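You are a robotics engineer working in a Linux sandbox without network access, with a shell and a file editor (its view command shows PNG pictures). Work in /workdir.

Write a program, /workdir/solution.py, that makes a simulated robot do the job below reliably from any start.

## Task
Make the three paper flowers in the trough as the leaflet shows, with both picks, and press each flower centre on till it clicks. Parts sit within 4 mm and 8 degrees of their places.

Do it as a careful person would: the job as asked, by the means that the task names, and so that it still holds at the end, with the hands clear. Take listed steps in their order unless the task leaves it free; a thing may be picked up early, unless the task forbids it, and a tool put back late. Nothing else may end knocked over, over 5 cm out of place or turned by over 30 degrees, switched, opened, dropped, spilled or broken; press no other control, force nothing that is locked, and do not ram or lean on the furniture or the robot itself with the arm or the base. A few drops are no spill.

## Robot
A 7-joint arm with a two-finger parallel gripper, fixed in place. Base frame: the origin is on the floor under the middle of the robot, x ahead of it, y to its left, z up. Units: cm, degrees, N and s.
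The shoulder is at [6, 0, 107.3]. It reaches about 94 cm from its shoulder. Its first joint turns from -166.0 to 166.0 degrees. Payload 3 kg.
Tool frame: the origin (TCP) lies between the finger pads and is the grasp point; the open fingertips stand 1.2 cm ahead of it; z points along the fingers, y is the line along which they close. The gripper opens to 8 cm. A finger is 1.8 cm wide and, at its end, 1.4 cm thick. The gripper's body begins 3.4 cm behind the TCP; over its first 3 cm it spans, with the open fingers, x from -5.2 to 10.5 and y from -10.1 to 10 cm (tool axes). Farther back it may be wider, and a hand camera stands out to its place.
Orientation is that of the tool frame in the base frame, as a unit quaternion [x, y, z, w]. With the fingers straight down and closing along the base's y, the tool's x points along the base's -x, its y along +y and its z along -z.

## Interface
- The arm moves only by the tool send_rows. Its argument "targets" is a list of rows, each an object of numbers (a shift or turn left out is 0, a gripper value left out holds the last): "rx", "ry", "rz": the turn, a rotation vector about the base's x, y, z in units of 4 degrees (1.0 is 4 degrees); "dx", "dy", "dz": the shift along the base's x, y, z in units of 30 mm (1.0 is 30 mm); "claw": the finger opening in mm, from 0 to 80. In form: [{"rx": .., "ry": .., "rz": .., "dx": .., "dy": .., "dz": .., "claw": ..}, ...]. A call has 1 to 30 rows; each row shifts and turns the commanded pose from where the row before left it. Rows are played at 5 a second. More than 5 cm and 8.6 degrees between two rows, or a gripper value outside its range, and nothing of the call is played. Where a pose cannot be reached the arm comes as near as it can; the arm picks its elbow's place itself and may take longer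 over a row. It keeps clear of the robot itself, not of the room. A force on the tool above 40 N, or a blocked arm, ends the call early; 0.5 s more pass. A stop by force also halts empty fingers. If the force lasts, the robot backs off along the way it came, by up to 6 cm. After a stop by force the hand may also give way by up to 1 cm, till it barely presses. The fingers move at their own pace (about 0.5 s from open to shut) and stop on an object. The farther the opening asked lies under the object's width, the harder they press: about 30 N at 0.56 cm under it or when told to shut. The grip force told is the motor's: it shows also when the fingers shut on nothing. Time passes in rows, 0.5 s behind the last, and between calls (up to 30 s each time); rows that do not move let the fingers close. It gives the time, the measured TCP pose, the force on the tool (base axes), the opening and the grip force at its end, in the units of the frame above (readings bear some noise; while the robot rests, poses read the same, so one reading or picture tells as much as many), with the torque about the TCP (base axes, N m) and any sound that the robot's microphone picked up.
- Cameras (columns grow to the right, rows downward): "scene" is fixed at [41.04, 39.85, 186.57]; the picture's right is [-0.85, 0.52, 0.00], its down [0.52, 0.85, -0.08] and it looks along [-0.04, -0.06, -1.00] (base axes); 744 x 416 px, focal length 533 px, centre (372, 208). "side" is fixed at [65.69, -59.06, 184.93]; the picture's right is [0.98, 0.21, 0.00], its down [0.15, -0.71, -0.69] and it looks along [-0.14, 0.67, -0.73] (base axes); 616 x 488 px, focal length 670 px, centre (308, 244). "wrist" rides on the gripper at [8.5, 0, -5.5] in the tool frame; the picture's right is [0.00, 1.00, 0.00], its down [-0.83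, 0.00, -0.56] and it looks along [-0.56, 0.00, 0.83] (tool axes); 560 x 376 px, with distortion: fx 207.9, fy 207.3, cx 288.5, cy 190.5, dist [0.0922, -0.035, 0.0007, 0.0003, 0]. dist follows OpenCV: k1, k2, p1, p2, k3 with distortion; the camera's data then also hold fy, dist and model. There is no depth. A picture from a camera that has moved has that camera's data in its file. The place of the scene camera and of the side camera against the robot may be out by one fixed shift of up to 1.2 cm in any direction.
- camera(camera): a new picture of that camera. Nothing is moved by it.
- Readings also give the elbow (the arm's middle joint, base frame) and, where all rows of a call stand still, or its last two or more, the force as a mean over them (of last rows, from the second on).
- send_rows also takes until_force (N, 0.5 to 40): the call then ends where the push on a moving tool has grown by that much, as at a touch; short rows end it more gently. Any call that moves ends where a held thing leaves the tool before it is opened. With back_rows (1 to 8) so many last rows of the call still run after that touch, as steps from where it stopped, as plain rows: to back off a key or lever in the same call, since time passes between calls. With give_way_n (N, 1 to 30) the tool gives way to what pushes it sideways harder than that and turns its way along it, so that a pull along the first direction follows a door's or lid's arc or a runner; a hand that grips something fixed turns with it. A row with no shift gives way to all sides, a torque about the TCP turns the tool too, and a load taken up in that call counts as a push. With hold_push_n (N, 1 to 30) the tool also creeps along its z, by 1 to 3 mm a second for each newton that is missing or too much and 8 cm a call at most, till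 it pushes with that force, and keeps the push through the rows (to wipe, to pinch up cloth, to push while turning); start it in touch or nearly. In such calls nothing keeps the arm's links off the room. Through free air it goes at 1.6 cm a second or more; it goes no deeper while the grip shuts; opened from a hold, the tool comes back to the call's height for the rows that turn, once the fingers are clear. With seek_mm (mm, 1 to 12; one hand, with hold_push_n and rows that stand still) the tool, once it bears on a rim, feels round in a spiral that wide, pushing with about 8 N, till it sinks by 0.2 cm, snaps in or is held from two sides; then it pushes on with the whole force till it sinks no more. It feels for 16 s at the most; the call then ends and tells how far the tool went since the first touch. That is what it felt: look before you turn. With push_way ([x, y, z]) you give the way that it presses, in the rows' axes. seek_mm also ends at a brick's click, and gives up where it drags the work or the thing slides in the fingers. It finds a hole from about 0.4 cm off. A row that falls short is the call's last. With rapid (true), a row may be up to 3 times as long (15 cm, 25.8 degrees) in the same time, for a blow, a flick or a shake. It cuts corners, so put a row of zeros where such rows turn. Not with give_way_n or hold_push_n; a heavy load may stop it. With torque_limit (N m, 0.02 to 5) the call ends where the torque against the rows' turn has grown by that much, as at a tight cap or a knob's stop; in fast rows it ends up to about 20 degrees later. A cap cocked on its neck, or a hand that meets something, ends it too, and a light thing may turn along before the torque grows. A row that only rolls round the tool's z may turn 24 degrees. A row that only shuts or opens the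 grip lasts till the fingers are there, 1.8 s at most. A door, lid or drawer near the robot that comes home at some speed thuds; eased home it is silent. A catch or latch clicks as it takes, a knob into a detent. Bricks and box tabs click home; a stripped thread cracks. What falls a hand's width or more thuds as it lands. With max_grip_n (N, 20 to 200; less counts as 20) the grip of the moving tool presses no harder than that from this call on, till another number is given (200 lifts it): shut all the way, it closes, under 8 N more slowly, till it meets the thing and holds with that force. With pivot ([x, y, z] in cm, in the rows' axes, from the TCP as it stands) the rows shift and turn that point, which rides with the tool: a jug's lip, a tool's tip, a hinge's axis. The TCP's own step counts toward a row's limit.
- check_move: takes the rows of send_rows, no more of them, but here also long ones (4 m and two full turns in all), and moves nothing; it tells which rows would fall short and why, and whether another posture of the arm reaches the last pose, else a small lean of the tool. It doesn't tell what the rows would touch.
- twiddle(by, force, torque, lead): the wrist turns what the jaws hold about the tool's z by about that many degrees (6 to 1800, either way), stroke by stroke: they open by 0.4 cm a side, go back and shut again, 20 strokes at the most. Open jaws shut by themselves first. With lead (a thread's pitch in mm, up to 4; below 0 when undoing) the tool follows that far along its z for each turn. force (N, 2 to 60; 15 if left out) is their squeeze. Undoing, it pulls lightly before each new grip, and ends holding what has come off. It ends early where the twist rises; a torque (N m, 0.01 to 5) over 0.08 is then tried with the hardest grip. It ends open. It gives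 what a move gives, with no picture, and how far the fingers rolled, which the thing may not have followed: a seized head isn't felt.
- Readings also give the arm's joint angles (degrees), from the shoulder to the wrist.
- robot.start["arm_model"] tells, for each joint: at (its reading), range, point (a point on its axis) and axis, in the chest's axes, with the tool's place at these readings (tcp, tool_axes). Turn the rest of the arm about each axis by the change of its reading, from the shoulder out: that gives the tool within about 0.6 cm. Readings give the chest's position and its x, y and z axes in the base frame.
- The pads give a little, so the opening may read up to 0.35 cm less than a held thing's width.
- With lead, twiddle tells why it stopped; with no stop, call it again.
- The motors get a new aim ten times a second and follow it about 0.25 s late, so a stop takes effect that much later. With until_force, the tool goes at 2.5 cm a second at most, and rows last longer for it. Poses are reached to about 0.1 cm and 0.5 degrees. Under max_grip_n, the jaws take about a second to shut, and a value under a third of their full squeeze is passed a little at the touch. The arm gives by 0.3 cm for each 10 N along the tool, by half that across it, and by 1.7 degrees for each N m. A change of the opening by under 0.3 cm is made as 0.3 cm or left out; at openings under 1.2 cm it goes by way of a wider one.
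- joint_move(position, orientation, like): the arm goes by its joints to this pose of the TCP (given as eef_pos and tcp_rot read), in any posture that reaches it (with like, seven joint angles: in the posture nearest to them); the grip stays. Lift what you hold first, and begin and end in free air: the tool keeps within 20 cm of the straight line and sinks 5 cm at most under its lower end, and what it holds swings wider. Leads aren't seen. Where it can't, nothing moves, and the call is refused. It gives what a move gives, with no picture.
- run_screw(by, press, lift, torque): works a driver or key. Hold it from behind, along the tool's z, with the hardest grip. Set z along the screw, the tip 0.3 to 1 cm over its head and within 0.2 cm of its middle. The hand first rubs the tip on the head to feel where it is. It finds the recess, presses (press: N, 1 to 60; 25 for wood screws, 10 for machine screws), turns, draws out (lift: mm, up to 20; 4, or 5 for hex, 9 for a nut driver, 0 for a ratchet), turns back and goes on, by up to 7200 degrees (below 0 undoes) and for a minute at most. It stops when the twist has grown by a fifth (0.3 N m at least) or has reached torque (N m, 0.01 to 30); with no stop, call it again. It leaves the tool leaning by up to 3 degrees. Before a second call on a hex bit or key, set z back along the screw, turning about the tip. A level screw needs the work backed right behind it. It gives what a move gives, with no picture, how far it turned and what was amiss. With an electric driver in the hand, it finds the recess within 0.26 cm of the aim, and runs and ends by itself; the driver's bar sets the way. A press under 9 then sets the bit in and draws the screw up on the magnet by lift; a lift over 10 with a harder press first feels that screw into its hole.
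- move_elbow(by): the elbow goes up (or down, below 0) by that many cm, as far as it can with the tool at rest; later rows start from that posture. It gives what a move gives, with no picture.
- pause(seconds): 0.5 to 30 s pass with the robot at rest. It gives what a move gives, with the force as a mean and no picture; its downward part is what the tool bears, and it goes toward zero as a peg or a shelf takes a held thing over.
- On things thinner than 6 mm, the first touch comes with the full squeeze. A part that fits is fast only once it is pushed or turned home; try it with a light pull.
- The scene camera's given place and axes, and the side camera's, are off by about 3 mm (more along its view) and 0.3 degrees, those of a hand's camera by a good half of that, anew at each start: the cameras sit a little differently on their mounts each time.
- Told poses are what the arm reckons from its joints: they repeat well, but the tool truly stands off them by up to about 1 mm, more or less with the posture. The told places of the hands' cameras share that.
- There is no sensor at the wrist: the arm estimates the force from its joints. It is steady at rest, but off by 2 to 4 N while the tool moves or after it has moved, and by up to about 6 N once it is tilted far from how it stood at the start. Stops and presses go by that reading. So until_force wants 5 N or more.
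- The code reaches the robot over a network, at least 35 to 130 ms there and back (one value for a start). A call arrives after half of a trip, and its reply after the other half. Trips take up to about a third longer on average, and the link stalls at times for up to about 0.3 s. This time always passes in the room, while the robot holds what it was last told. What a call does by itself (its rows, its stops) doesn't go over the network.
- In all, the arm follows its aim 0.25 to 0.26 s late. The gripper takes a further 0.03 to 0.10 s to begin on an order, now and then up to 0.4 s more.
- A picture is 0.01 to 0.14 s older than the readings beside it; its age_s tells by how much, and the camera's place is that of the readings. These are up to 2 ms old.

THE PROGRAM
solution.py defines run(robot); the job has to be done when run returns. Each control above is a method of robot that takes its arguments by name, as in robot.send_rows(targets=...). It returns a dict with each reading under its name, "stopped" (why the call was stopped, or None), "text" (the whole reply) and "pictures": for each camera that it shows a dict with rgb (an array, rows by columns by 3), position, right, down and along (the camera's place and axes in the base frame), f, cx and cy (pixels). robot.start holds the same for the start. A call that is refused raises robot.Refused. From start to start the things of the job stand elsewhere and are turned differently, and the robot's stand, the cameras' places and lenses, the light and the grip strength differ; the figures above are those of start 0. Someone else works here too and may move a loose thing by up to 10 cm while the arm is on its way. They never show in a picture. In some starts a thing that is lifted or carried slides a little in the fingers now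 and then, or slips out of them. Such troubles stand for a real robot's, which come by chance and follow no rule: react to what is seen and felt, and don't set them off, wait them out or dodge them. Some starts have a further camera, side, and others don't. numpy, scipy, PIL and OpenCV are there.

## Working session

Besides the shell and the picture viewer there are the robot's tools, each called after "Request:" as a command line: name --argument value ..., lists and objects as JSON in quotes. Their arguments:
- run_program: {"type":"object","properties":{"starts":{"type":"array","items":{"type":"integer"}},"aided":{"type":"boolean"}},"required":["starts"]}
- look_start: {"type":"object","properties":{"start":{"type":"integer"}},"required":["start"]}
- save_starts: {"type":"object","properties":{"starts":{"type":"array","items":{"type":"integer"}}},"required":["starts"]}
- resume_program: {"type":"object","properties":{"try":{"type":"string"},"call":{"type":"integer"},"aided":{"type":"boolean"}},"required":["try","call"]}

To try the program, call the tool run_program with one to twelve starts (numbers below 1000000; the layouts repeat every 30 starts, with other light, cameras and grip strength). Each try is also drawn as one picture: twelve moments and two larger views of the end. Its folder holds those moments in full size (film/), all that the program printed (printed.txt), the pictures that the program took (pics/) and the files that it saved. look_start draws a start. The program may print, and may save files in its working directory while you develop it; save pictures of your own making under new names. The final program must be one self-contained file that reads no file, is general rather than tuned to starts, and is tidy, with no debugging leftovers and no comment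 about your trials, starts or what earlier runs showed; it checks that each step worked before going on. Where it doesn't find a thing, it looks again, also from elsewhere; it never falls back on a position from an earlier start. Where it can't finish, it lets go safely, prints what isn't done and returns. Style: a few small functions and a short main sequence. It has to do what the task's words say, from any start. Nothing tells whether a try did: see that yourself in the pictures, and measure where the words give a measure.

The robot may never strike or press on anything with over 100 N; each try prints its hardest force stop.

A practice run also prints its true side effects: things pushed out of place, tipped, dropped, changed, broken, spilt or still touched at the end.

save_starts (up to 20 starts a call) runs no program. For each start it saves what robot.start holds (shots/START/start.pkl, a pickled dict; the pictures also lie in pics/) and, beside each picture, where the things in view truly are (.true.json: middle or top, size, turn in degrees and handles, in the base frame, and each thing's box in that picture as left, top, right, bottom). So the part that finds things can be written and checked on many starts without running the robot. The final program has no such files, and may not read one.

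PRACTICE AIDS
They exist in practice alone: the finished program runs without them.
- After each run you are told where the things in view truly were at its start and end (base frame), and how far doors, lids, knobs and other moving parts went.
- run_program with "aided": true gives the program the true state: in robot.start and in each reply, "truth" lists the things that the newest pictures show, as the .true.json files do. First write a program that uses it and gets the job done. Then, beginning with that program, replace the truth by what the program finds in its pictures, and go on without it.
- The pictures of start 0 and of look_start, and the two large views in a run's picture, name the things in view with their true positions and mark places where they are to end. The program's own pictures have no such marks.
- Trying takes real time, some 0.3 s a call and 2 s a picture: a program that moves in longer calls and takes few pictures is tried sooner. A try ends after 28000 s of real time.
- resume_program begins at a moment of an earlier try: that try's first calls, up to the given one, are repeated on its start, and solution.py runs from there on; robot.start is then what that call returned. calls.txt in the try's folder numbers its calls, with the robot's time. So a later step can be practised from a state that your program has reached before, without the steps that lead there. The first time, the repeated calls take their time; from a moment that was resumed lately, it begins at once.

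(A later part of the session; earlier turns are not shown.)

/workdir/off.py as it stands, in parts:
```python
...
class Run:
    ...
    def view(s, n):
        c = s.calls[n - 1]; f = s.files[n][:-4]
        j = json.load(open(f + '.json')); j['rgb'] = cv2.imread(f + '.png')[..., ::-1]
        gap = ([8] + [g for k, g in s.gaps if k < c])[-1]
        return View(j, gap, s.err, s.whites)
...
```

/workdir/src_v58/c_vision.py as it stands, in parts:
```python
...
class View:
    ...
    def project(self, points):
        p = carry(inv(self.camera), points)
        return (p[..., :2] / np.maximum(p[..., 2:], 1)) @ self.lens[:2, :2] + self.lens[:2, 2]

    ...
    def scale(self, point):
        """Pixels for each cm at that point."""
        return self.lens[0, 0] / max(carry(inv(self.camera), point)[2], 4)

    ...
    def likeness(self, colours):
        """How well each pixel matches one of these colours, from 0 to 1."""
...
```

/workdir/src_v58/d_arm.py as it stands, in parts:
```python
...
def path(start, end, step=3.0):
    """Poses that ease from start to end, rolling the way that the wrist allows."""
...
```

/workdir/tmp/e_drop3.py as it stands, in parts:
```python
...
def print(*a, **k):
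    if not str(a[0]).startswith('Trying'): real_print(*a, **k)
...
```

Request:
run_program --starts '[180,181,182,183,184,185,186,187,188,189,190,191]'

```text
start 180: the program ran to its end; ended at 948 s after 800 calls; force stops 0; side effects: none; picture: runs/059_start180/film.png
truly, at the start (base frame, cm): flower trough middle [50.8, 32.3, 77.4], turned -110.0 degrees; short stem middle [77.1, 15.6, 79.9], turned -45.0 degrees; leaf pair middle [26.1, 41.4, 76.7], turned -56.0 degrees; large petal ring middle [32.8, 59.7, 76.9], turned -46.0 degrees; small petal ring middle [32.2, 47.3, 76.8], turned -46.0 degrees; long stem middle [81.7, 11.0, 81.4], turned -45.0 degrees; leaf pair middle [20.2, 47.5, 76.7], turned -41.0 degrees; large petal ring middle [26.9, 65.8, 76.9], turned -46.0 degrees; small petal ring middle [26.3, 53.4, 76.8], turned -46.0 degrees; medium stem middle [72.6, 20.2, 80.6], turned -45.0 degrees; leaf pair middle [14.3, 53.7, 76.7], turned -26.0 degrees; large petal ring middle [38.8, 53.5, 76.9], turned -46.0 degrees; small petal ring middle [20.5, 59.5, 76.8], turned -46.0 degrees; heart pick middle [73.3, 6.8, 78.3], turned -45.0 degrees; butterfly pick middle [68.0, 12.1, 78.3], turned -45.0 degrees; flower centre middle [59.8, 3.0, 76.3], turned 115.0 degrees
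truly, at the end (base frame, cm): flower trough middle [50.8, 32.3, 77.4], turned -110.0 degrees; short stem middle [53.9, 39.1, 81.5], turned 9.0 degrees; leaf pair middle [53.9, 39.1, 81.5], turned -88.0 degrees; large petal ring middle [54.0, 39.1, 83.9], turned -111.0 degrees; small petal ring middle [53.9, 39.1, 84.7], turned -50.0 degrees; long stem middle [51.4, 32.1, 83.0], turned -20.0 degrees; leaf pair middle [48.8, 25.0, 81.5], turned -89.0 degrees; large petal ring middle [51.4, 32.1, 86.9], turned -73.0 degrees; small petal ring middle [51.4, 32.1, 87.7], turned -63.0 degrees; medium stem middle [48.8, 25.0, 82.2], turned -34.0 degrees; leaf pair middle [51.4, 32.1, 81.5], turned -89.0 degrees; large petal ring middle [48.8, 24.9, 85.4], turned -110.0 degrees; small petal ring middle [48.8, 24.9, 86.2], turned -110.0 degrees; heart pick middle [50.2, 36.4, 79.9], turned 70.0 degrees; butterfly pick middle [47.7, 29.4, 79.9], turned 70.0 degrees; flower centre middle [53.9, 39.1, 85.9], turned 154.0 degrees
calls 800 pics 182 cpu 71 done 17

start 181: the program ran to its end; ended at 1202 s after 1041 calls; force stops 0; side effects: none; picture: runs/059_start181/film.png
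truly, at the start (base frame, cm): flower trough middle [48.9, 38.6, 77.4], turned -129.0 degrees; short stem middle [74.5, 27.7, 79.9], turned -41.0 degrees; leaf pair middle [25.1, 51.4, 76.7], turned -49.0 degrees; large petal ring middle [29.6, 70.3, 76.9], turned -39.0 degrees; small petal ring middle [30.5, 58.0, 76.8], turned -39.0 degrees; long stem middle [79.3, 23.4, 81.4], turned -41.0 degrees; leaf pair middle [18.6, 56.8, 76.7], turned -34.0 degrees; large petal ring middle [23.0, 75.7, 76.9], turned -39.0 degrees; small petal ring middle [23.9, 63.4, 76.8], turned -39.0 degrees; medium stem middle [69.6, 32.0, 80.6], turned -41.0 degrees; leaf pair middle [12.0, 62.1, 76.7], turned -19.0 degrees; large petal ring middle [36.3, 64.9, 76.9], turned -39.0 degrees; small petal ring middle [17.4, 68.7, 76.8], turned -39.0 degrees; heart pick middle [71.1, 18.7, 78.3], turned -41.0 degrees; butterfly pick middle [65.5, 23.6, 78.3], turned -41.0 degrees; flower centre middle [80.3, 14.2, 76.3], turned 88.0 degrees
truly, at the end (base frame, cm): flower trough middle [48.9, 38.6, 77.4], turned -129.0 degrees; short stem middle [54.1, 44.1, 81.5], turned -19.0 degrees; leaf pair middle [54.1, 44.1, 81.5], turned -109.0 degrees; large petal ring middle [54.1, 44.1, 83.9], turned -129.0 degrees; small petal ring middle [54.1, 44.1, 84.7], turned -69.0 degrees; long stem middle [49.3, 38.3, 83.0], turned -32.0 degrees; leaf pair middle [49.3, 38.2, 81.5], turned -109.0 degrees; large petal ring middle [49.3, 38.2, 86.9], turned -93.0 degrees; small petal ring middle [49.3, 38.2, 87.7], turned -84.0 degrees; medium stem middle [44.6, 32.5, 82.2], turned -22.0 degrees; leaf pair middle [44.6, 32.5, 81.5], turned -109.0 degrees; large petal ring middle [44.5, 32.4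, 85.4], turned -129.0 degrees; small petal ring middle [44.6, 32.4, 86.2], turned -56.0 degrees; heart pick middle [49.7, 42.8, 79.9], turned 51.0 degrees; butterfly pick middle [44.9, 37.0, 79.9], turned 51.0 degrees; flower centre middle [54.1, 44.1, 85.9], turned 110.0 degrees
Trying again: the cream centre is not in the hand
calls 1041 pics 228 cpu 136 done 17

start 182: the program ran to its end; ended at 1099 s after 963 calls; force stops 0; side effects: none; picture: runs/059_start182/film.png
truly, at the start (base frame, cm): flower trough middle [46.3, 40.2, 77.4], turned 167.0 degrees; short stem middle [73.3, 25.0, 79.9], turned -50.0 degrees; leaf pair middle [25.3, 50.4, 76.7], turned -51.0 degrees; large petal ring middle [30.5, 69.2, 76.9], turned -41.0 degrees; small petal ring middle [30.9, 56.8, 76.8], turned -41.0 degrees; long stem middle [77.5, 20.0, 81.4], turned -50.0 degrees; leaf pair middle [18.9, 56.0, 76.7], turned -36.0 degrees; large petal ring middle [24.1, 74.8, 76.9], turned -41.0 degrees; small petal ring middle [24.5, 62.4, 76.8], turned -41.0 degrees; medium stem middle [69.1, 30.0, 80.6], turned -50.0 degrees; leaf pair middle [12.5, 61.6, 76.7], turned -21.0 degrees; large petal ring middle [36.9, 63.5, 76.9], turned -41.0 degrees; small petal ring middle [18.2, 68.0, 76.8], turned -41.0 degrees; heart pick middle [68.7, 16.5, 78.3], turned -50.0 degrees; butterfly pick middle [63.9, 22.2, 78.3], turned -50.0 degrees; flower centre middle [75.1, 12.7, 76.3], turned 161.0 degrees
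truly, at the end (base frame, cm): flower trough middle [46.3, 40.2, 77.4], turned 167.0 degrees; short stem middle [53.4, 37.9, 81.5], turned -74.0 degrees; leaf pair middle [53.4, 37.9, 81.5], turned 7.0 degrees; large petal ring middle [53.4, 38.0, 83.9], turned -13.0 degrees; small petal ring middle [53.4, 38.0, 84.7], turned -13.0 degrees; long stem middle [46.1, 39.6, 83.0], turned -27.0 degrees; leaf pair middle [46.1, 39.6, 81.5], turned -172.0 degrees; large petal ring middle [46.1, 39.6, 86.9], turned -85.0 degrees; small petal ring middle [46.2, 39.6, 87.7], turned -58.0 degrees; medium stem middle [38.8, 41.3, 82.2], turned -12.0 degrees; leaf pair middle [38.8, 41.3, 81.5], turned -173.0 degrees; large petal ring middle [38.9, 41.3, 85.4], turned 23.0 degrees; small petal ring middle [38.8, 41.3, 86.2], turned -49.0 degrees; heart pick middle [50.4, 41.3, 79.9], turned -13.0 degrees; butterfly pick middle [43.0, 43.0, 79.9], turned -13.0 degrees; flower centre middle [53.4, 37.9, 85.9], turned -168.0 degrees
calls 963 pics 191 cpu 131 done 17

start 183: the program ran to its end; ended at 2107 s after 1369 calls; force stops 0; side effects: none; picture: runs/059_start183/film.png
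truly, at the start (base frame, cm): flower trough middle [53.8, 40.3, 77.4], turned 171.0 degrees; short stem middle [77.0, 22.0, 79.9], turned -46.0 degrees; leaf pair middle [31.0, 46.7, 76.7], turned -55.0 degrees; large petal ring middle [37.5, 65.0, 76.9], turned -45.0 degrees; small petal ring middle [37.1, 52.6, 76.8], turned -45.0 degrees; long stem middle [81.5, 17.3, 81.4], turned -46.0 degrees; leaf pair middle [25.0, 52.7, 76.7], turned -40.0 degrees; large petal ring middle [31.5, 71.1, 76.9], turned -45.0 degrees; small petal ring middle [31.1, 58.7, 76.8], turned -45.0 degrees; medium stem middle [72.5, 26.6, 80.6], turned -46.0 degrees; leaf pair middle [19.1, 58.8, 76.7], turned -25.0 degrees; large petal ring middle [43.5, 58.9, 76.9], turned -45.0 degrees; small petal ring middle [25.2, 64.7, 76.8], turned -45.0 degrees; heart pick middle [73.0, 13.2, 78.3], turned -46.0 degrees; butterfly pick middle [67.7, 18.6, 78.3], turned -46.0 degrees; flower centre middle [90.7, 11.9, 75.8], turned -64.0 degrees
truly, at the end (base frame, cm): flower trough middle [53.8, 40.3, 77.4], turned 171.0 degrees; short stem middle [61.1, 38.6, 81.5], turned -71.0 degrees; leaf pair middle [61.1, 38.6, 81.5], turned 12.0 degrees; large petal ring middle [61.1, 38.6, 83.9], turned -130.0 degrees; small petal ring middle [61.1, 38.6, 84.7], turned -127.0 degrees; long stem middle [53.7, 39.7, 83.0], turned -26.0 degrees; leaf pair middle [46.3, 40.9, 81.5], turned -169.0 degrees; large petal ring middle [53.7, 39.7, 86.9], turned -81.0 degrees; small petal ring middle [53.7, 39.7, 87.7], turned -55.0 degrees; medium stem middle [46.3, 40.9, 82.2], turned 16.0 degrees; leaf pair middle [53.7, 39.7, 81.5], turned -168.0 degrees; large petal ring middle [46.4, 40.9, 85.4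], turned -46.0 degrees; small petal ring middle [46.3, 40.9, 86.2], turned -44.0 degrees; heart pick middle [57.8, 41.7, 79.9], turned -9.0 degrees; butterfly pick middle [50.4, 42.9, 79.9], turned -9.0 degrees; flower centre middle [61.1, 38.6, 85.9], turned 3.0 degrees
Trying again: the orange ring did not go on
Trying again: the cream centre was not found
Trying again: the cream centre was not found
Trying again: the cream centre was not found
Not done (too many pictures): cream centre
calls 1369 pics 401 cpu 331 done 16

start 184: the program ran to its end; ended at 1000 s after 778 calls; force stops 0; side effects: none; picture: runs/059_start184/film.png
truly, at the start (base frame, cm): flower trough middle [51.1, 31.4, 77.4], turned 161.0 degrees; short stem middle [82.5, 19.7, 79.9], turned -44.0 degrees; leaf pair middle [28.3, 45.5, 76.7], turned -60.0 degrees; large petal ring middle [36.2, 63.3, 76.9], turned -50.0 degrees; small petal ring middle [34.8, 51.0, 76.8], turned -50.0 degrees; long stem middle [87.2, 15.2, 81.4], turned -44.0 degrees; leaf pair middle [22.8, 51.9, 76.7], turned -45.0 degrees; large petal ring middle [30.6, 69.7, 76.9], turned -50.0 degrees; small petal ring middle [29.3, 57.4, 76.8], turned -50.0 degrees; medium stem middle [77.9, 24.2, 80.6], turned -44.0 degrees; leaf pair middle [17.3, 58.4, 76.7], turned -30.0 degrees; large petal ring middle [41.7, 56.7, 76.9], turned -50.0 degrees; small petal ring middle [23.8, 63.9, 76.8], turned -50.0 degrees; heart pick middle [78.8, 10.8, 78.3], turned -44.0 degrees; butterfly pick middle [73.4, 16.0, 78.3], turned -44.0 degrees; flower centre middle [77.9, 5.3, 76.3], turned 41.0 degrees
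truly, at the end (base frame, cm): flower trough middle [51.1, 31.4, 77.4], turned 161.0 degrees; short stem middle [58.0, 28.3, 81.5], turned -35.0 degrees; leaf pair middle [58.0, 28.3, 81.5], turned 0.0 degrees; large petal ring middle [58.0, 28.3, 83.9], turned -140.0 degrees; small petal ring middle [58.0, 28.3, 84.7], turned -140.0 degrees; long stem middle [50.9, 30.8, 83.0], turned -15.0 degrees; leaf pair middle [50.9, 30.8, 81.5], turned -179.0 degrees; large petal ring middle [50.9, 30.8, 86.9], turned -90.0 degrees; small petal ring middle [50.9, 30.8, 87.7], turned -109.0 degrees; medium stem middle [43.8, 33.2, 82.2], turned -4.0 degrees; leaf pair middle [43.8, 33.2, 81.5], turned -177.0 degrees; large petal ring middle [43.8, 33.2, 85.4], turned -55.0 degrees; small petal ring middle [43.8, 33.2, 86.2], turned -55.0 degrees; heart pick middle [55.3, 32.0, 79.9], turned -19.0 degrees; butterfly pick middle [48.2, 34.5, 79.9], turned -19.0 degrees; flower centre middle [58.0, 28.3, 85.9], turned 37.0 degrees
Trying again: the orange ring did not go on
calls 778 pics 192 cpu 77 done 17

start 185: the program ran to its end; ended at 873 s after 725 calls; force stops 0; side effects: none; picture: runs/059_start185/film.png
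truly, at the start (base frame, cm): flower trough middle [46.4, 41.6, 77.4], turned 22.0 degrees; short stem middle [77.4, 29.1, 79.9], turned -48.0 degrees; leaf pair middle [25.1, 57.6, 76.7], turned -57.0 degrees; large petal ring middle [32.2, 75.8, 76.9], turned -47.0 degrees; small petal ring middle [31.3, 63.4, 76.8], turned -47.0 degrees; long stem middle [81.8, 24.3, 81.4], turned -48.0 degrees; leaf pair middle [19.3, 63.9, 76.7], turned -42.0 degrees; large petal ring middle [26.4, 82.0, 76.9], turned -47.0 degrees; small petal ring middle [25.6, 69.7, 76.8], turned -47.0 degrees; medium stem middle [73.1, 33.9, 80.6], turned -48.0 degrees; leaf pair middle [13.5, 70.1, 76.7], turned -27.0 degrees; large petal ring middle [38.0, 69.5, 76.9], turned -47.0 degrees; small petal ring middle [19.8, 75.8, 76.8], turned -47.0 degrees; heart pick middle [73.1, 20.5, 78.3], turned -48.0 degrees; butterfly pick middle [68.0, 26.1, 78.3], turned -48.0 degrees; flower centre middle [76.1, 23.4, 76.3], turned 110.0 degrees
truly, at the end (base frame, cm): flower trough middle [46.4, 41.6, 77.4], turned 22.0 degrees; short stem middle [39.2, 39.3, 81.5], turned -84.0 degrees; leaf pair middle [39.2, 39.3, 81.5], turned -137.0 degrees; large petal ring middle [39.2, 39.4, 83.9], turned -98.0 degrees; small petal ring middle [39.2, 39.3, 84.7], turned -101.0 degrees; long stem middle [46.2, 42.2, 83.0], turned -19.0 degrees; leaf pair middle [46.1, 42.2, 81.5], turned -137.0 degrees; large petal ring middle [46.2, 42.2, 86.9], turned -49.0 degrees; small petal ring middle [46.2, 42.2, 87.7], turned -112.0 degrees; medium stem middle [53.1, 45.0, 82.2], turned -37.0 degrees; leaf pair middle [53.1, 45.0, 81.5], turned -137.0 degrees; large petal ring middle [53.1, 45.0, 85.4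], turned -122.0 degrees; small petal ring middle [53.2, 45.0, 86.2], turned -121.0 degrees; heart pick middle [43.7, 38.3, 79.9], turned 22.0 degrees; butterfly pick middle [50.6, 41.2, 79.9], turned 22.0 degrees; flower centre middle [39.2, 39.3, 85.9], turned 147.0 degrees
calls 725 pics 173 cpu 64 done 17

start 186: the program ran to its end; ended at 2236 s after 1384 calls; force stops 0; side effects: none; picture: runs/059_start186/film.png
truly, at the start (base frame, cm): flower trough middle [45.8, 35.0, 77.4], turned -126.0 degrees; short stem middle [73.6, 26.2, 79.9], turned -45.0 degrees; leaf pair middle [26.5, 47.9, 76.7], turned -58.0 degrees; large petal ring middle [33.8, 65.9, 76.9], turned -48.0 degrees; small petal ring middle [32.8, 53.6, 76.8], turned -48.0 degrees; long stem middle [78.2, 21.6, 81.4], turned -45.0 degrees; leaf pair middle [20.8, 54.2, 76.7], turned -43.0 degrees; large petal ring middle [28.1, 72.2, 76.9], turned -48.0 degrees; small petal ring middle [27.1, 59.9, 76.8], turned -48.0 degrees; medium stem middle [69.0, 30.8, 80.6], turned -45.0 degrees; leaf pair middle [15.1, 60.5, 76.7], turned -28.0 degrees; large petal ring middle [39.6, 59.5, 76.9], turned -48.0 degrees; small petal ring middle [21.5, 66.1, 76.8], turned -48.0 degrees; heart pick middle [69.7, 17.4, 78.3], turned -45.0 degrees; butterfly pick middle [64.4, 22.7, 78.3], turned -45.0 degrees; flower centre middle [81.4, 14.9, 76.3], turned -170.0 degrees
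truly, at the end (base frame, cm): flower trough middle [45.8, 35.0, 77.4], turned -126.0 degrees; short stem middle [50.7, 40.7, 81.5], turned -21.0 degrees; leaf pair middle [50.7, 40.8, 81.5], turned -105.0 degrees; large petal ring middle [50.8, 40.8, 83.9], turned -66.0 degrees; small petal ring middle [50.8, 40.8, 84.7], turned -64.0 degrees; long stem middle [46.3, 34.7, 83.0], turned -28.0 degrees; leaf pair middle [46.3, 34.7, 81.5], turned -106.0 degrees; large petal ring middle [46.4, 34.7, 86.9], turned -89.0 degrees; small petal ring middle [46.4, 34.7, 87.7], turned -80.0 degrees; medium stem middle [41.9, 28.6, 82.2], turned -40.0 degrees; leaf pair middle [41.9, 28.7, 81.5], turned -106.0 degrees; large petal ring middle [41.8, 28.5, 85.4], turned -126.0 degrees; small petal ring middle [42.0, 28.6, 86.2], turned -54.0 degrees; heart pick middle [46.4, 39.2, 79.9], turned 54.0 degrees; butterfly pick middle [42.0, 33.2, 79.9], turned 54.0 degrees; flower centre middle [50.8, 40.7, 85.9], turned -130.0 degrees
Trying again: the cream centre was not found
Trying again: the cream centre was not found
Trying again: the cream centre was not found
Not done (too many pictures): cream centre
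calls 1384 pics 401 cpu 347 done 16

start 187: the program ran to its end; ended at 929 s after 798 calls; force stops 0; side effects: none; picture: runs/059_start187/film.png
truly, at the start (base frame, cm): flower trough middle [45.6, 47.0, 77.4], turned -130.0 degrees; short stem middle [68.5, 31.0, 79.9], turned -34.0 degrees; leaf pair middle [21.3, 56.7, 76.7], turned -55.0 degrees; large petal ring middle [27.7, 75.1, 76.9], turned -45.0 degrees; small petal ring middle [27.3, 62.8, 76.8], turned -45.0 degrees; long stem middle [73.9, 27.3, 81.4], turned -34.0 degrees; leaf pair middle [15.3, 62.7, 76.7], turned -40.0 degrees; large petal ring middle [21.6, 81.1, 76.9], turned -45.0 degrees; small petal ring middle [21.3, 68.8, 76.8], turned -45.0 degrees; medium stem middle [63.1, 34.6, 80.6], turned -34.0 degrees; leaf pair middle [9.3, 68.8, 76.7], turned -25.0 degrees; large petal ring middle [33.7, 69.1, 76.9], turned -45.0 degrees; small petal ring middle [15.3, 74.7, 76.8], turned -45.0 degrees; heart pick middle [66.4, 21.5, 78.3], turned -34.0 degrees; butterfly pick middle [60.1, 25.7, 78.3], turned -34.0 degrees; flower centre middle [71.4, 15.2, 76.3], turned -67.0 degrees
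truly, at the end (base frame, cm): flower trough middle [45.6, 47.0, 77.4], turned -130.0 degrees; short stem middle [50.9, 52.3, 81.5], turned -11.0 degrees; leaf pair middle [50.9, 52.3, 81.5], turned -110.0 degrees; large petal ring middle [50.9, 52.3, 83.9], turned -131.0 degrees; small petal ring middle [50.9, 52.3, 84.7], turned -70.0 degrees; long stem middle [46.0, 46.6, 83.0], turned 5.0 degrees; leaf pair middle [46.0, 46.6, 81.5], turned -109.0 degrees; large petal ring middle [46.0, 46.6, 86.9], turned -23.0 degrees; small petal ring middle [46.1, 46.6, 87.7], turned -85.0 degrees; medium stem middle [41.2, 40.9, 82.2], turned -42.0 degrees; leaf pair middle [41.1, 40.9, 81.5], turned -110.0 degrees; large petal ring middle [41.1, 40.8, 85.4], turned -130.0 degrees; small petal ring middle [41.2, 40.9, 86.2], turned -58.0 degrees; heart pick middle [46.5, 51.1, 79.9], turned 50.0 degrees; butterfly pick middle [41.6, 45.4, 79.9], turned 50.0 degrees; flower centre middle [50.9, 52.3, 85.9], turned -78.0 degrees
calls 798 pics 182 cpu 70 done 17

start 188: the program ran to its end; ended at 945 s after 797 calls; force stops 0; side effects: none; picture: runs/059_start188/film.png
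truly, at the start (base frame, cm): flower trough middle [46.5, 32.7, 77.4], turned -154.0 degrees; short stem middle [69.2, 23.0, 79.9], turned -44.0 degrees; leaf pair middle [23.4, 43.3, 76.7], turned -61.0 degrees; large petal ring middle [31.5, 61.0, 76.9], turned -51.0 degrees; small petal ring middle [30.0, 48.7, 76.8], turned -51.0 degrees; long stem middle [73.9, 18.5, 81.4], turned -44.0 degrees; leaf pair middle [18.0, 49.8, 76.7], turned -46.0 degrees; large petal ring middle [26.1, 67.5, 76.9], turned -51.0 degrees; small petal ring middle [24.6, 55.2, 76.8], turned -51.0 degrees; medium stem middle [64.6, 27.6, 80.6], turned -44.0 degrees; leaf pair middle [12.6, 56.4, 76.7], turned -31.0 degrees; large petal ring middle [37.0, 54.3, 76.9], turned -51.0 degrees; small petal ring middle [19.2, 61.8, 76.8], turned -51.0 degrees; heart pick middle [65.5, 14.1, 78.3], turned -44.0 degrees; butterfly pick middle [60.1, 19.3, 78.3], turned -44.0 degrees; flower centre middle [75.6, 22.7, 76.3], turned -177.0 degrees
truly, at the end (base frame, cm): flower trough middle [46.5, 32.7, 77.4], turned -154.0 degrees; short stem middle [53.6, 35.4, 81.5], turned -38.0 degrees; leaf pair middle [53.6, 35.4, 81.5], turned -133.0 degrees; large petal ring middle [53.6, 35.4, 83.9], turned -94.0 degrees; small petal ring middle [53.6, 35.4, 84.7], turned -95.0 degrees; long stem middle [46.8, 32.2, 83.0], turned -26.0 degrees; leaf pair middle [46.8, 32.2, 81.5], turned -133.0 degrees; large petal ring middle [46.8, 32.2, 86.9], turned -83.0 degrees; small petal ring middle [46.9, 32.2, 87.7], turned -109.0 degrees; medium stem middle [40.0, 28.9, 82.2], turned -18.0 degrees; leaf pair middle [40.0, 28.9, 81.5], turned -134.0 degrees; large petal ring middle [40.0, 28.9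, 85.4], turned -154.0 degrees; small petal ring middle [40.1, 28.9, 86.2], turned -82.0 degrees; heart pick middle [49.0, 36.1, 79.9], turned 26.0 degrees; butterfly pick middle [42.3, 32.9, 79.9], turned 26.0 degrees; flower centre middle [53.6, 35.4, 85.9], turned -149.0 degrees
calls 797 pics 180 cpu 72 done 17

start 189: the program ran to its end; ended at 982 s after 834 calls; force stops 0; side effects: none; picture: runs/059_start189/film.png
truly, at the start (base frame, cm): flower trough middle [56.1, 28.0, 77.4], turned 70.0 degrees; short stem middle [82.1, 20.1, 79.9], turned -49.0 degrees; leaf pair middle [28.3, 45.1, 76.7], turned -63.0 degrees; large petal ring middle [37.3, 62.4, 76.9], turned -53.0 degrees; small petal ring middle [35.1, 50.2, 76.8], turned -53.0 degrees; long stem middle [86.3, 15.3, 81.4], turned -49.0 degrees; leaf pair middle [23.2, 51.9, 76.7], turned -48.0 degrees; large petal ring middle [32.2, 69.2, 76.9], turned -53.0 degrees; small petal ring middle [30.1, 57.0, 76.8], turned -53.0 degrees; medium stem middle [77.8, 25.0, 80.6], turned -49.0 degrees; leaf pair middle [18.2, 58.8, 76.7], turned -33.0 degrees; large petal ring middle [42.4, 55.5, 76.9], turned -53.0 degrees; small petal ring middle [25.0, 63.8, 76.8], turned -53.0 degrees; heart pick middle [77.6, 11.6, 78.3], turned -49.0 degrees; butterfly pick middle [72.7, 17.2, 78.3], turned -49.0 degrees; flower centre middle [82.6, 10.1, 76.3], turned -92.0 degrees
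truly, at the end (base frame, cm): flower trough middle [56.1, 28.0, 77.4], turned 70.0 degrees; short stem middle [53.0, 21.2, 81.5], turned -19.0 degrees; leaf pair middle [53.1, 21.1, 81.5], turned -89.0 degrees; large petal ring middle [53.1, 21.2, 83.9], turned -109.0 degrees; small petal ring middle [53.1, 21.2, 84.7], turned -113.0 degrees; long stem middle [55.6, 28.2, 83.0], turned -22.0 degrees; leaf pair middle [55.6, 28.2, 81.5], turned -89.0 degrees; large petal ring middle [55.6, 28.2, 86.9], turned -110.0 degrees; small petal ring middle [55.6, 28.2, 87.7], turned -109.0 degrees; medium stem middle [58.1, 35.3, 82.2], turned -5.0 degrees; leaf pair middle [58.1, 35.3, 81.5], turned -89.0 degrees; large petal ring middle [58.2, 35.3, 85.4], turned -74.0 degrees; small petal ring middle [58.1, 35.3, 86.2], turned -73.0 degrees; heart pick middle [56.7, 23.8, 79.9], turned -110.0 degrees; butterfly pick middle [59.3, 30.9, 79.9], turned -110.0 degrees; flower centre middle [53.0, 21.2, 85.9], turned 1.0 degrees
calls 834 pics 174 cpu 77 done 17

start 190: the program ran to its end; ended at 1034 s after 873 calls; force stops 0; side effects: none; picture: runs/059_start190/film.png
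truly, at the start (base frame, cm): flower trough middle [56.4, 33.7, 77.4], turned 180.0 degrees; short stem middle [83.3, 24.7, 79.9], turned -38.0 degrees; leaf pair middle [35.8, 48.3, 76.7], turned -47.0 degrees; large petal ring middle [39.5, 67.3, 76.9], turned -37.0 degrees; small petal ring middle [40.9, 55.0, 76.8], turned -37.0 degrees; long stem middle [88.5, 20.7, 81.4], turned -38.0 degrees; leaf pair middle [29.0, 53.4, 76.7], turned -32.0 degrees; large petal ring middle [32.7, 72.5, 76.9], turned -37.0 degrees; small petal ring middle [34.1, 60.2, 76.8], turned -37.0 degrees; medium stem middle [78.2, 28.7, 80.6], turned -38.0 degrees; leaf pair middle [22.2, 58.5, 76.7], turned -17.0 degrees; large petal ring middle [46.4, 62.2, 76.9], turned -37.0 degrees; small petal ring middle [27.4, 65.2, 76.8], turned -37.0 degrees; heart pick middle [80.6, 15.5, 78.3], turned -38.0 degrees; butterfly pick middle [74.7, 20.1, 78.3], turned -38.0 degrees; flower centre middle [75.6, 14.6, 76.3], turned -79.0 degrees
truly, at the end (base frame, cm): flower trough middle [56.4, 33.7, 77.4], turned 180.0 degrees; short stem middle [63.9, 33.0, 81.5], turned -31.0 degrees; leaf pair middle [63.9, 33.0, 81.5], turned -160.0 degrees; large petal ring middle [63.9, 33.0, 83.9], turned -121.0 degrees; small petal ring middle [63.9, 33.0, 84.7], turned -120.0 degrees; long stem middle [56.4, 33.1, 83.0], turned 13.0 degrees; leaf pair middle [56.4, 33.1, 81.5], turned -160.0 degrees; large petal ring middle [56.4, 33.1, 86.9], turned -108.0 degrees; small petal ring middle [56.4, 33.1, 87.7], turned -44.0 degrees; medium stem middle [48.9, 33.1, 82.2], turned -45.0 degrees; leaf pair middle [48.8, 33.2, 81.5], turned -163.0 degrees; large petal ring middle [48.8, 33.1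, 85.4], turned 180.0 degrees; small petal ring middle [48.9, 33.1, 86.2], turned -108.0 degrees; heart pick middle [60.2, 35.7, 79.9], turned 0.0 degrees; butterfly pick middle [52.7, 35.7, 79.9], turned 0.0 degrees; flower centre middle [63.9, 33.0, 85.9], turned -91.0 degrees
Trying again: the purple ring did not go on
calls 873 pics 188 cpu 74 done 17

start 191: the program ran to its end; ended at 985 s after 827 calls; force stops 0; side effects: none; picture: runs/059_start191/film.png
truly, at the start (base frame, cm): flower trough middle [62.1, -2.7, 77.4], turned 137.0 degrees; short stem middle [70.6, -33.5, 79.9], turned -90.0 degrees; leaf pair middle [53.6, 17.1, 76.7], turned -101.0 degrees; large petal ring middle [71.3, 25.2, 76.9], turned -91.0 degrees; small petal ring middle [62.1, 16.9, 76.8], turned -91.0 degrees; long stem middle [70.6, -40.0, 81.4], turned -90.0 degrees; leaf pair middle [53.8, 25.6, 76.7], turned -86.0 degrees; large petal ring middle [71.4, 33.7, 76.9], turned -91.0 degrees; small petal ring middle [62.3, 25.4, 76.8], turned -91.0 degrees; medium stem middle [70.6, -27.0, 80.6], turned -90.0 degrees; leaf pair middle [54.0, 34.1, 76.7], turned -71.0 degrees; large petal ring middle [71.1, 16.7, 76.9], turned -91.0 degrees; small petal ring middle [62.5, 33.8, 76.8], turned -91.0 degrees; heart pick middle [61.6, -37.0, 78.3], turned -90.0 degrees; butterfly pick middle [61.6, -29.5, 78.3], turned -90.0 degrees; flower centre middle [59.2, -41.6, 76.3], turned 111.0 degrees
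truly, at the end (base frame, cm): flower trough middle [62.1, -2.7, 77.4], turned 137.0 degrees; short stem middle [67.2, -8.2, 81.5], turned -103.0 degrees; leaf pair middle [67.2, -8.2, 81.5], turned -22.0 degrees; large petal ring middle [67.2, -8.2, 83.9], turned -163.0 degrees; small petal ring middle [67.2, -8.2, 84.7], turned -163.0 degrees; long stem middle [61.7, -3.1, 83.0], turned -72.0 degrees; leaf pair middle [61.7, -3.1, 81.5], turned 158.0 degrees; large petal ring middle [61.7, -3.1, 86.9], turned -115.0 degrees; small petal ring middle [61.7, -3.1, 87.7], turned -88.0 degrees; medium stem middle [56.2, 2.0, 82.2], turned -23.0 degrees; leaf pair middle [56.2, 1.9, 81.5], turned 156.0 degrees; large petal ring middle [56.1, 2.0, 85.4], turned 138.0 degrees; small petal ring middle [56.2, 1.9, 86.2], turned -149.0 degrees; heart pick middle [66.2, -3.8, 79.9], turned -42.0 degrees; butterfly pick middle [60.7, 1.3, 79.9], turned -42.0 degrees; flower centre middle [67.2, -8.2, 85.9], turned 71.0 degrees
calls 827 pics 179 cpu 62 done 17
```

```bash
cd /workdir && for s in 183 186; do echo == $s; grep -n 'cream' runs/059_start$s/log.txt | cut -c1-130 | head -36; done
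```

```text
== 183
786: p154 found cream centre 0.27 [85.09 29.78 74.78] yaw -1.0 tilt 0.0 
808: p159 found cream centre 0.25 [84.88 29.66 75.04] yaw 0.3 tilt 0.0 
880: p172 found cream centre 0.09 [47.81 13.57 75.4 ] yaw 1.7 tilt 0.1 
942: p184 found cream centre 0.12 [67.75 -6.88 76.56] yaw 132.6 tilt 90.0 
948: p186 close cream centre 0.27 [69.03 -5.8  76.31] yaw -47.7 tilt 89.9 
952: p188 found cream centre 0.13 [46.92 12.46 75.48] yaw 136.4 tilt 90.1 
958: p190 close cream centre 0.28 [47.33 13.19 74.37] yaw 0.6 tilt 0.1 
962: p192 found cream centre 0.18 [ 78.1  -18.74  75.34] yaw 127.6 tilt 90.1 
968: p194 close cream centre 0.34 [ 78.69 -18.18  74.74] yaw 0.7 tilt 0.0 
972: p196 found cream centre 0.09 [48.25 14.27 77.54] yaw -135.1 tilt 90.0 
975: p198 found cream centre 0.24 [85.1  29.71 74.89] yaw -2.0 tilt 0.1 
978: p200 close cream centre 0.44 [85.49 29.83 75.43] yaw 0.7 tilt 0.0 
981: p202 found cream centre 0.26 [84.81 29.64 75.07] yaw -0.4 tilt 0.0 
984: p204 close cream centre 0.60 [85.09 29.67 74.8 ] yaw -0.9 tilt 0.0 
987: p206 found cream centre 0.09 [64.48 33.16 76.98] yaw -1.1 tilt 0.0 
990: p208 found cream centre 0.18 [47.59 65.63 76.19] yaw 43.7 tilt 90.0 
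996: p210 close cream centre 0.38 [48.37 65.14 75.25] yaw 0.5 tilt 0.0 
1000: p212 found cream centre 0.12 [50.42 58.08 76.35] yaw 135.8 tilt 90.0 
1006: p214 close cream centre 0.08 [51.12 58.69 75.57] yaw 0.1 tilt 0.0 
1010: p216 found cream centre 0.22 [79.79 14.75 77.52] yaw -137.3 tilt 90.0 
1016: p218 close cream centre 0.22 [78.97 15.33 77.58] yaw 0.7 tilt 0.0 
1022: p220 found cream centre 0.28 [62.42 18.43 76.7 ] yaw -1.6 tilt 0.0 
1028: p222 close cream centre 0.51 [61.98 18.87 77.3 ] yaw 44.2 tilt 90.1 
1032: p224 found cream centre 0.24 [79.51 15.58 77.12] yaw 42.5 tilt 90.0 
1038: p226 close cream centre 0.43 [80.58 15.36 77.05] yaw -45.7 tilt 90.0 
1042: p228 found cream centre 0.28 [63.65 18.6  77.2 ] yaw -135.0 tilt 90.0 
1048: p230 close cream centre 0.42 [63.66 18.59 77.09] yaw -137.5 tilt 90.0 
1052: p232 found cream centre 0.24 [85.14 29.69 74.84] yaw -1.4 tilt 0.0 
1055: p234 close cream centre 0.44 [85.5  29.85 75.41] yaw 0.9 tilt 0.0 
1058: p236 found cream centre 0.24 [84.98 29.72 74.81] yaw -1.0 tilt 0.0 
1061: p238 close cream centre 0.57 [85.28 29.73 74.57] yaw -0.5 tilt 0.0 
1064: p240 found cream centre 0.19 [43.02 38.91 79.18] yaw 169.5 tilt 89.9 
1070: p242 close cream centre 0.51 [43.1  38.99 79.83] yaw 167.5 tilt 90.0 
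1074: p244 found cream centre 0.21 [43.16 38.85 79.74] yaw 170.3 tilt 90.0 
1080: p246 close cream centre 0.36 [43.3 39.6 79.4] yaw 0.6 tilt 0.0 
1084: p248 found cream centre 0.10 [51.14 58.84 76.06] yaw -0.1 tilt 0.0 
== 186
781: p145 found cream centre 0.21 [83.32 25.03 77.67] yaw -128.9 tilt 90.0 
840: p156 found cream centre 0.18 [71.46 37.05 77.49] yaw -135.9 tilt 90.0 
899: p168 found cream centre 0.25 [84.37 24.73 76.42] yaw -173.9 tilt 90.0 
905: p170 close cream centre 0.62 [84.71 25.59 75.28] yaw -0.9 tilt 0.1 
909: p172 found cream centre 0.20 [72.67 37.6  76.31] yaw -128.2 tilt 90.0 
915: p174 close cream centre 0.21 [72.34 38.21 75.62] yaw 1.1 tilt 0.0 
919: p176 found cream centre 0.10 [56.77  2.73 75.25] yaw 133.4 tilt 90.1 
922: p178 found cream centre 0.15 [ 74.95 -14.42  74.93] yaw 0.1 tilt 0.0 
928: p180 close cream centre 0.46 [ 75.89 -15.24  75.15] yaw -132.4 tilt 90.0 
932: p182 found cream centre 0.20 [84.51 25.9  75.97] yaw -128.4 tilt 90.0 
938: p184 close cream centre 0.52 [84.52 25.88 76.04] yaw -131.6 tilt 90.0 
942: p186 found cream centre 0.18 [83.07 27.45 75.8 ] yaw 38.2 tilt 90.0 
948: p188 close cream centre 0.49 [82.87 27.07 75.86] yaw 79.6 tilt 90.0 
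952: p190 found cream centre 0.16 [68.35 37.65 76.11] yaw -142.5 tilt 90.0 
958: p192 close cream centre 0.38 [68.06 39.17 75.15] yaw 37.1 tilt 90.1 
962: p194 found cream centre 0.13 [43.98 64.43 77.59] yaw 35.0 tilt 90.0 
968: p196 close cream centre 0.27 [44.56 64.97 77.17] yaw 28.8 tilt 89.9 
972: p198 found cream centre 0.12 [31.57 80.38 76.21] yaw 38.3 tilt 90.0 
975: p200 close cream centre 0.35 [31.62 80.25 76.14] yaw 29.5 tilt 90.0 
978: p202 found cream centre 0.28 [64.05 23.9  76.66] yaw -137.9 tilt 90.0 
984: p204 close cream centre 0.45 [63.02 24.85 77.07] yaw 40.8 tilt 89.9 
988: p206 found cream centre 0.22 [63.67 23.68 77.49] yaw -134.5 tilt 90.0 
994: p208 close cream centre 0.41 [63.06 24.86 77.16] yaw 36.0 tilt 90.0 
1000: p210 found cream centre 0.24 [71.15 15.66 76.45] yaw 133.8 tilt 90.0 
1006: p212 close cream centre 0.47 [71.04 16.91 76.61] yaw 49.4 tilt 90.1 
1010: p214 found cream centre 0.26 [80.62 19.81 77.43] yaw -142.6 tilt 90.0 
1016: p216 close cream centre 0.46 [79.75 19.97 77.28] yaw 133.8 tilt 90.0 
1020: p218 found cream centre 0.17 [78.17 22.2  81.44] yaw -39.5 tilt 90.3 
1026: p220 close cream centre 0.15 [77.57 21.34 81.06] yaw -0.1 tilt 0.0 
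1030: p222 found cream centre 0.21 [71.44 15.07 76.29] yaw -135.2 tilt 90.0 
1036: p224 close cream centre 0.40 [71.5  15.12 76.17] yaw -134.9 tilt 90.0 
1040: p226 found cream centre 0.21 [67.55 38.03 75.4 ] yaw 1.8 tilt 0.0 
1046: p228 close cream centre 0.25 [67.84 38.16 74.16] yaw -0.2 tilt 0.0 
1050: p230 found cream centre 0.17 [49.1  45.   79.86] yaw 53.4 tilt 90.0 
1056: p232 close cream centre 0.46 [49.19 45.02 79.99] yaw 55.0 tilt 90.0 
1060: p234 found cream centre 0.15 [31.75 79.52 76.65] yaw 38.6 tilt 90.0 
```

```bash
cd /workdir && python3 - <<'E'
from PIL import Image
import glob
ims=[]
for s in (183,186):
    f=sorted(glob.glob(f'runs/059_start{s}/film/*.png'))
    ims+= [Image.open(f[0]).convert('RGB'),Image.open(f[-1]).convert('RGB')]
w,h=ims[0].size; print(w,h)
o=Image.new('RGB',(2*w,2*h))
for i,m in enumerate(ims): o.paste(m,((i%2)*w,(i//2)*h))
o.save('tmp/v.png')
E
```

```text
640 400
```

View /workdir/tmp/v.png

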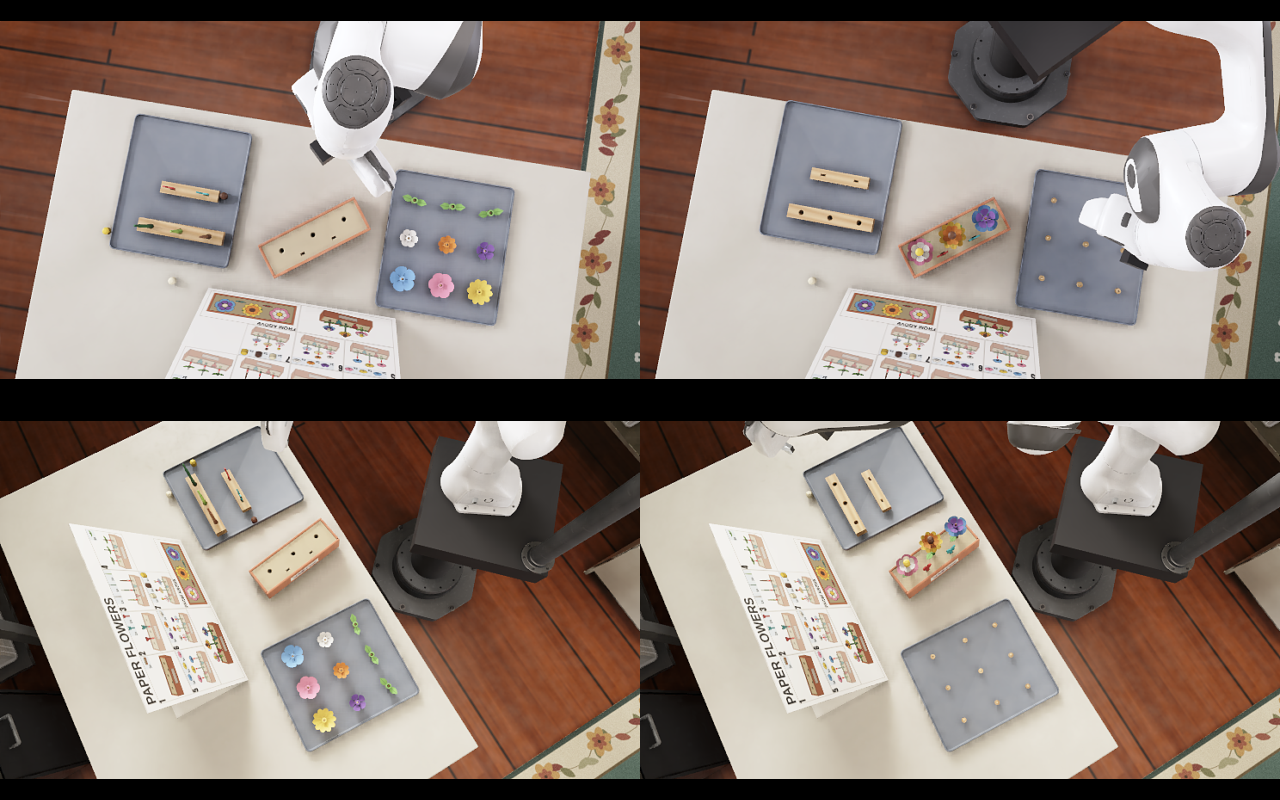

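```bash
cd /workdir && cat off.py; cat tmp/crop.py; ls runs/059_start183/pics | sed -n '1,5p;395,410p'; sed -n 972,986p runs/059_start183/log.txt | cut -c1-150; sed -n 896,906p runs/059_start186/log.txt | cut -c1-150
```

```text
from core import *
import json, glob, re
np.set_printoptions(suppress=True, precision=2, linewidth=200)
def vecs(l): return [np.array(v.split(), float) for v in re.findall(r'\[([^\]]*)\]', l) if ',' not in v]
class Run:
    def __init__(s, name):
        s.d = 'runs/' + name; s.L = open(s.d + '/log.txt').read().split('\n')
        s.calls = [int(l.split()[0]) for l in open(s.d + '/calls.txt') if 'camera' in l]
        s.err = [vecs(l)[-1] for l in s.L if l.startswith('table')][0]
        s.gaps = [(int(m.group(1)), float(m.group(2))) for m in (re.match(r' +#(\d+) .* gap ([\d.]+)', l) for l in s.L) if m]
        s.whites = []; s.files = sorted(glob.glob(s.d + '/pics/*_wrist.png'), key=lambda f: int(f.split('/')[-1].split('_')[0]))
        for n in range(1, 8): s.whites.append(s.view(n).white)
    def view(s, n):
        c = s.calls[n - 1]; f = s.files[n][:-4]
        j = json.load(open(f + '.json')); j['rgb'] = cv2.imread(f + '.png')[..., ::-1]
        gap = ([8] + [g for k, g in s.gaps if k < c])[-1]
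        return View(j, gap, s.err, s.whites)
    def lines(s, pat):
        for i, l in enumerate(s.L):
            m = re.match(r' p(\d+) (' + pat + r') (\d\.\d\d) \[(.*?)\] yaw (\S+) tilt (\S+)', l)
            if m: g = m.groups(); yield i, int(g[0]), g[1], float(g[-4]), np.array(g[-3].split(), float), float(g[-2]), float(g[-1])
def runs(*pats): return [Run(d[5:]) for p in pats for d in sorted(glob.glob(f'runs/{p}*')) if len(glob.glob(d + '/pics/*_wrist.png')) > 20]
import sys
from PIL import Image
# usage: crop.py file:x0,y0,x1,y1 ...
ims=[]
for a in sys.argv[1:]:
    f,_,b=a.partition(':'); im=Image.open(f if f.startswith(('/','tmp')) else 'runs/'+f).convert('RGB')
    if b: im=im.crop(tuple(map(int,b.split(','))))
    k=min(560/im.width,480/im.height); ims.append(im.resize((int(im.width*k),int(im.height*k)),Image.LANCZOS))
W=2 if len(ims)>1 else 1; H=max(i.height for i in ims)
o=Image.new('RGB',(560*W,H*((len(ims)+W-1)//W)))
for k,i in enumerate(ims): o.paste(i,(560*(k%W),H*(k//W)))
o.save('tmp/v.png')
000_scene.json
000_scene.png
000_side.json
000_side.png
000_wrist.json
162_wrist.json
162_wrist.png
164_wrist.json
164_wrist.png
166_wrist.json
166_wrist.png
169_wrist.json
169_wrist.png
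177_wrist.json
177_wrist.png
179_wrist.json
179_wrist.png
182_wrist.json
182_wrist.png
185_wrist.json
185_wrist.png
 p196 found cream centre 0.09 [48.25 14.27 77.54] yaw -135.1 tilt 90.0 
    #804 t958 n15 [68.49 31.84 94.96] h-10 j-44 e[ 0.04  0.01 -0.04] F[-2.0, -2.2, 0.6] gap 8.01 0.0
    #806 t961 n15 [69.98 28.75 94.95] h61 j-32 e[ 0.05 -0.   -0.05] F[-1.4, -0.8, 0.8] gap 8.01 0.0
 p198 found cream centre 0.24 [85.1  29.71 74.89] yaw -2.0 tilt 0.1 
    #808 t969 n16 [76.67 25.22 93.42] h-14 j-40 e[ 0.04 -0.02 -0.07] F[-3.3, -0.2, -0.1] gap 8.01 0.1
    #810 t972 n14 [75.84 27.5  93.47] h55 j-31 e[ 0.06  0.   -0.02] F[-1.4, -3.4, -1.6] gap 8.01 0.0
 p200 close cream centre 0.44 [85.49 29.83 75.43] yaw 0.7 tilt 0.0 
    #812 t976 n16 [79.41 15.77 95.07] h-24 j-43 e[0.08 0.01 0.07] F[-1.3, -0.6, 0.6] gap 8.01 0.1
    #814 t980 n14 [79.93 12.6  94.97] h46 j-34 e[ 0.   -0.01 -0.03] F[0.4, 0.5, 0.1] gap 8.01 0.0
 p202 found cream centre 0.26 [84.81 29.64 75.07] yaw -0.4 tilt 0.0 
    #816 t986 n13 [76.61 25.29 93.18] h-14 j-41 e[-0.01  0.03 -0.01] F[-1.5, -0.8, -0.3] gap 8.01 0.0
    #818 t989 n15 [75.81 27.55 93.19] h56 j-30 e[0.05 0.02 0.  ] F[0.1, -1.4, -0.7] gap 8.01 0.0
 p204 close cream centre 0.60 [85.09 29.67 74.8 ] yaw -0.9 tilt 0.0 
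    #820 t992 n11 [50.68 40.02 95.  ] h5 j-46 e[-0.02  0.    0.  ] F[-0.1, -1.7, -1.5] gap 8.01 0.0
    #822 t996 n14 [52.97 37.44 94.98] h75 j-34 e[ 0.07  0.03 -0.02] F[-1.0, -0.3, 1.1] gap 8.01 0.1
 p166 racks 0.98 [68.79 18.4  74.97] yaw 135.1 tilt 0.0 
    #701 t852 n8 [66.01 19.47 94.98] h-19 j-36 e[ 0.04  0.1  -0.02] F[2.2, -0.7, 0.7] gap 7.99 0.0
    #703 t856 n15 [66.96 16.17 94.93] h51 j-26 e[ 0.03  0.07 -0.07] F[0.7, 0.1, -1.0] gap 7.99 0.1
 p168 found cream centre 0.25 [84.37 24.73 76.42] yaw -173.9 tilt 90.0 
    #705 t864 n14 [77.74 22.06 91.68] h-17 j-30 e[ 0.06 -0.01 -0.02] F[-0.4, -0.7, 0.1] gap 7.99 0.0
    #706 t864 n1 [77.7  22.16 91.33] h-17 j-32 e[0.02 0.09 0.  ] F[0.9, 0.0, 0.1] gap 7.99 0.0
    #708 t865 n1 [77.71 22.11 91.63] h-17 j-32 e[ 0.03  0.04 -0.07] F[0.6, -0.8, -0.1] gap 7.99 0.1
    #709 t869 n15 [76.99 24.44 91.71] h53 j-18 e[0.08 0.02 0.01] F[1.6, -1.9, 0.0] gap 7.99 0.0
    #710 t870 n1 [76.97 24.45 91.31] h53 j-18 e[ 0.06  0.03 -0.02] F[1.6, -1.0, 0.0] gap 7.99 0.1
 p170 close cream centre 0.62 [84.71 25.59 75.28] yaw -0.9 tilt 0.1 
    #712 t871 n1 [76.97 24.49 91.71] h53 j-18 e[0.06 0.07 0.01] F[1.5, -0.7, -1.4] gap 7.99 0.1
```

```bash
cd /workdir && cat > tmp/cv1.py <<'E'
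import sys; sys.path.insert(0,'.')
from off import *
def crops(items, r=2.6, k=260):
    out=[]
    for name,n,p in items:
        R=RUNS.setdefault(name,None) or Run(name); RUNS[name]=R
        v=R.view(n); u=v.project(np.array(p)); s=v.scale(np.array(p))*r
        M=np.array([[k/(2*s),0,-(u[0]-s)*k/(2*s)],[0,k/(2*s),-(u[1]-s)*k/(2*s)]])
        im=cv2.warpAffine(np.uint8((v.rgb*200).clip(0,255))[...,::-1].copy(),M,(k,k),flags=cv2.INTER_CUBIC)
        lk=cv2.warpAffine(np.uint8(np.dstack([v.likeness(['white']),v.likeness(['cream']),v.likeness(['cream'])])*255),M,(k,k))
        out.append(np.vstack([im,lk]))
    return np.hstack(out)
RUNS={}
if __name__=='__main__':
    a=crops([('059_start183',n,(85.2,29.7,75.8)) for n in (197,198,199,200)])
    b=crops([('059_start186',n,(84.6,25.6,75.8)) for n in (167,168,169,170)])
    cv2.imwrite('tmp/v.png',np.vstack([a,b]))
E
python3 tmp/cv1.py
```

```text
(no output)
```

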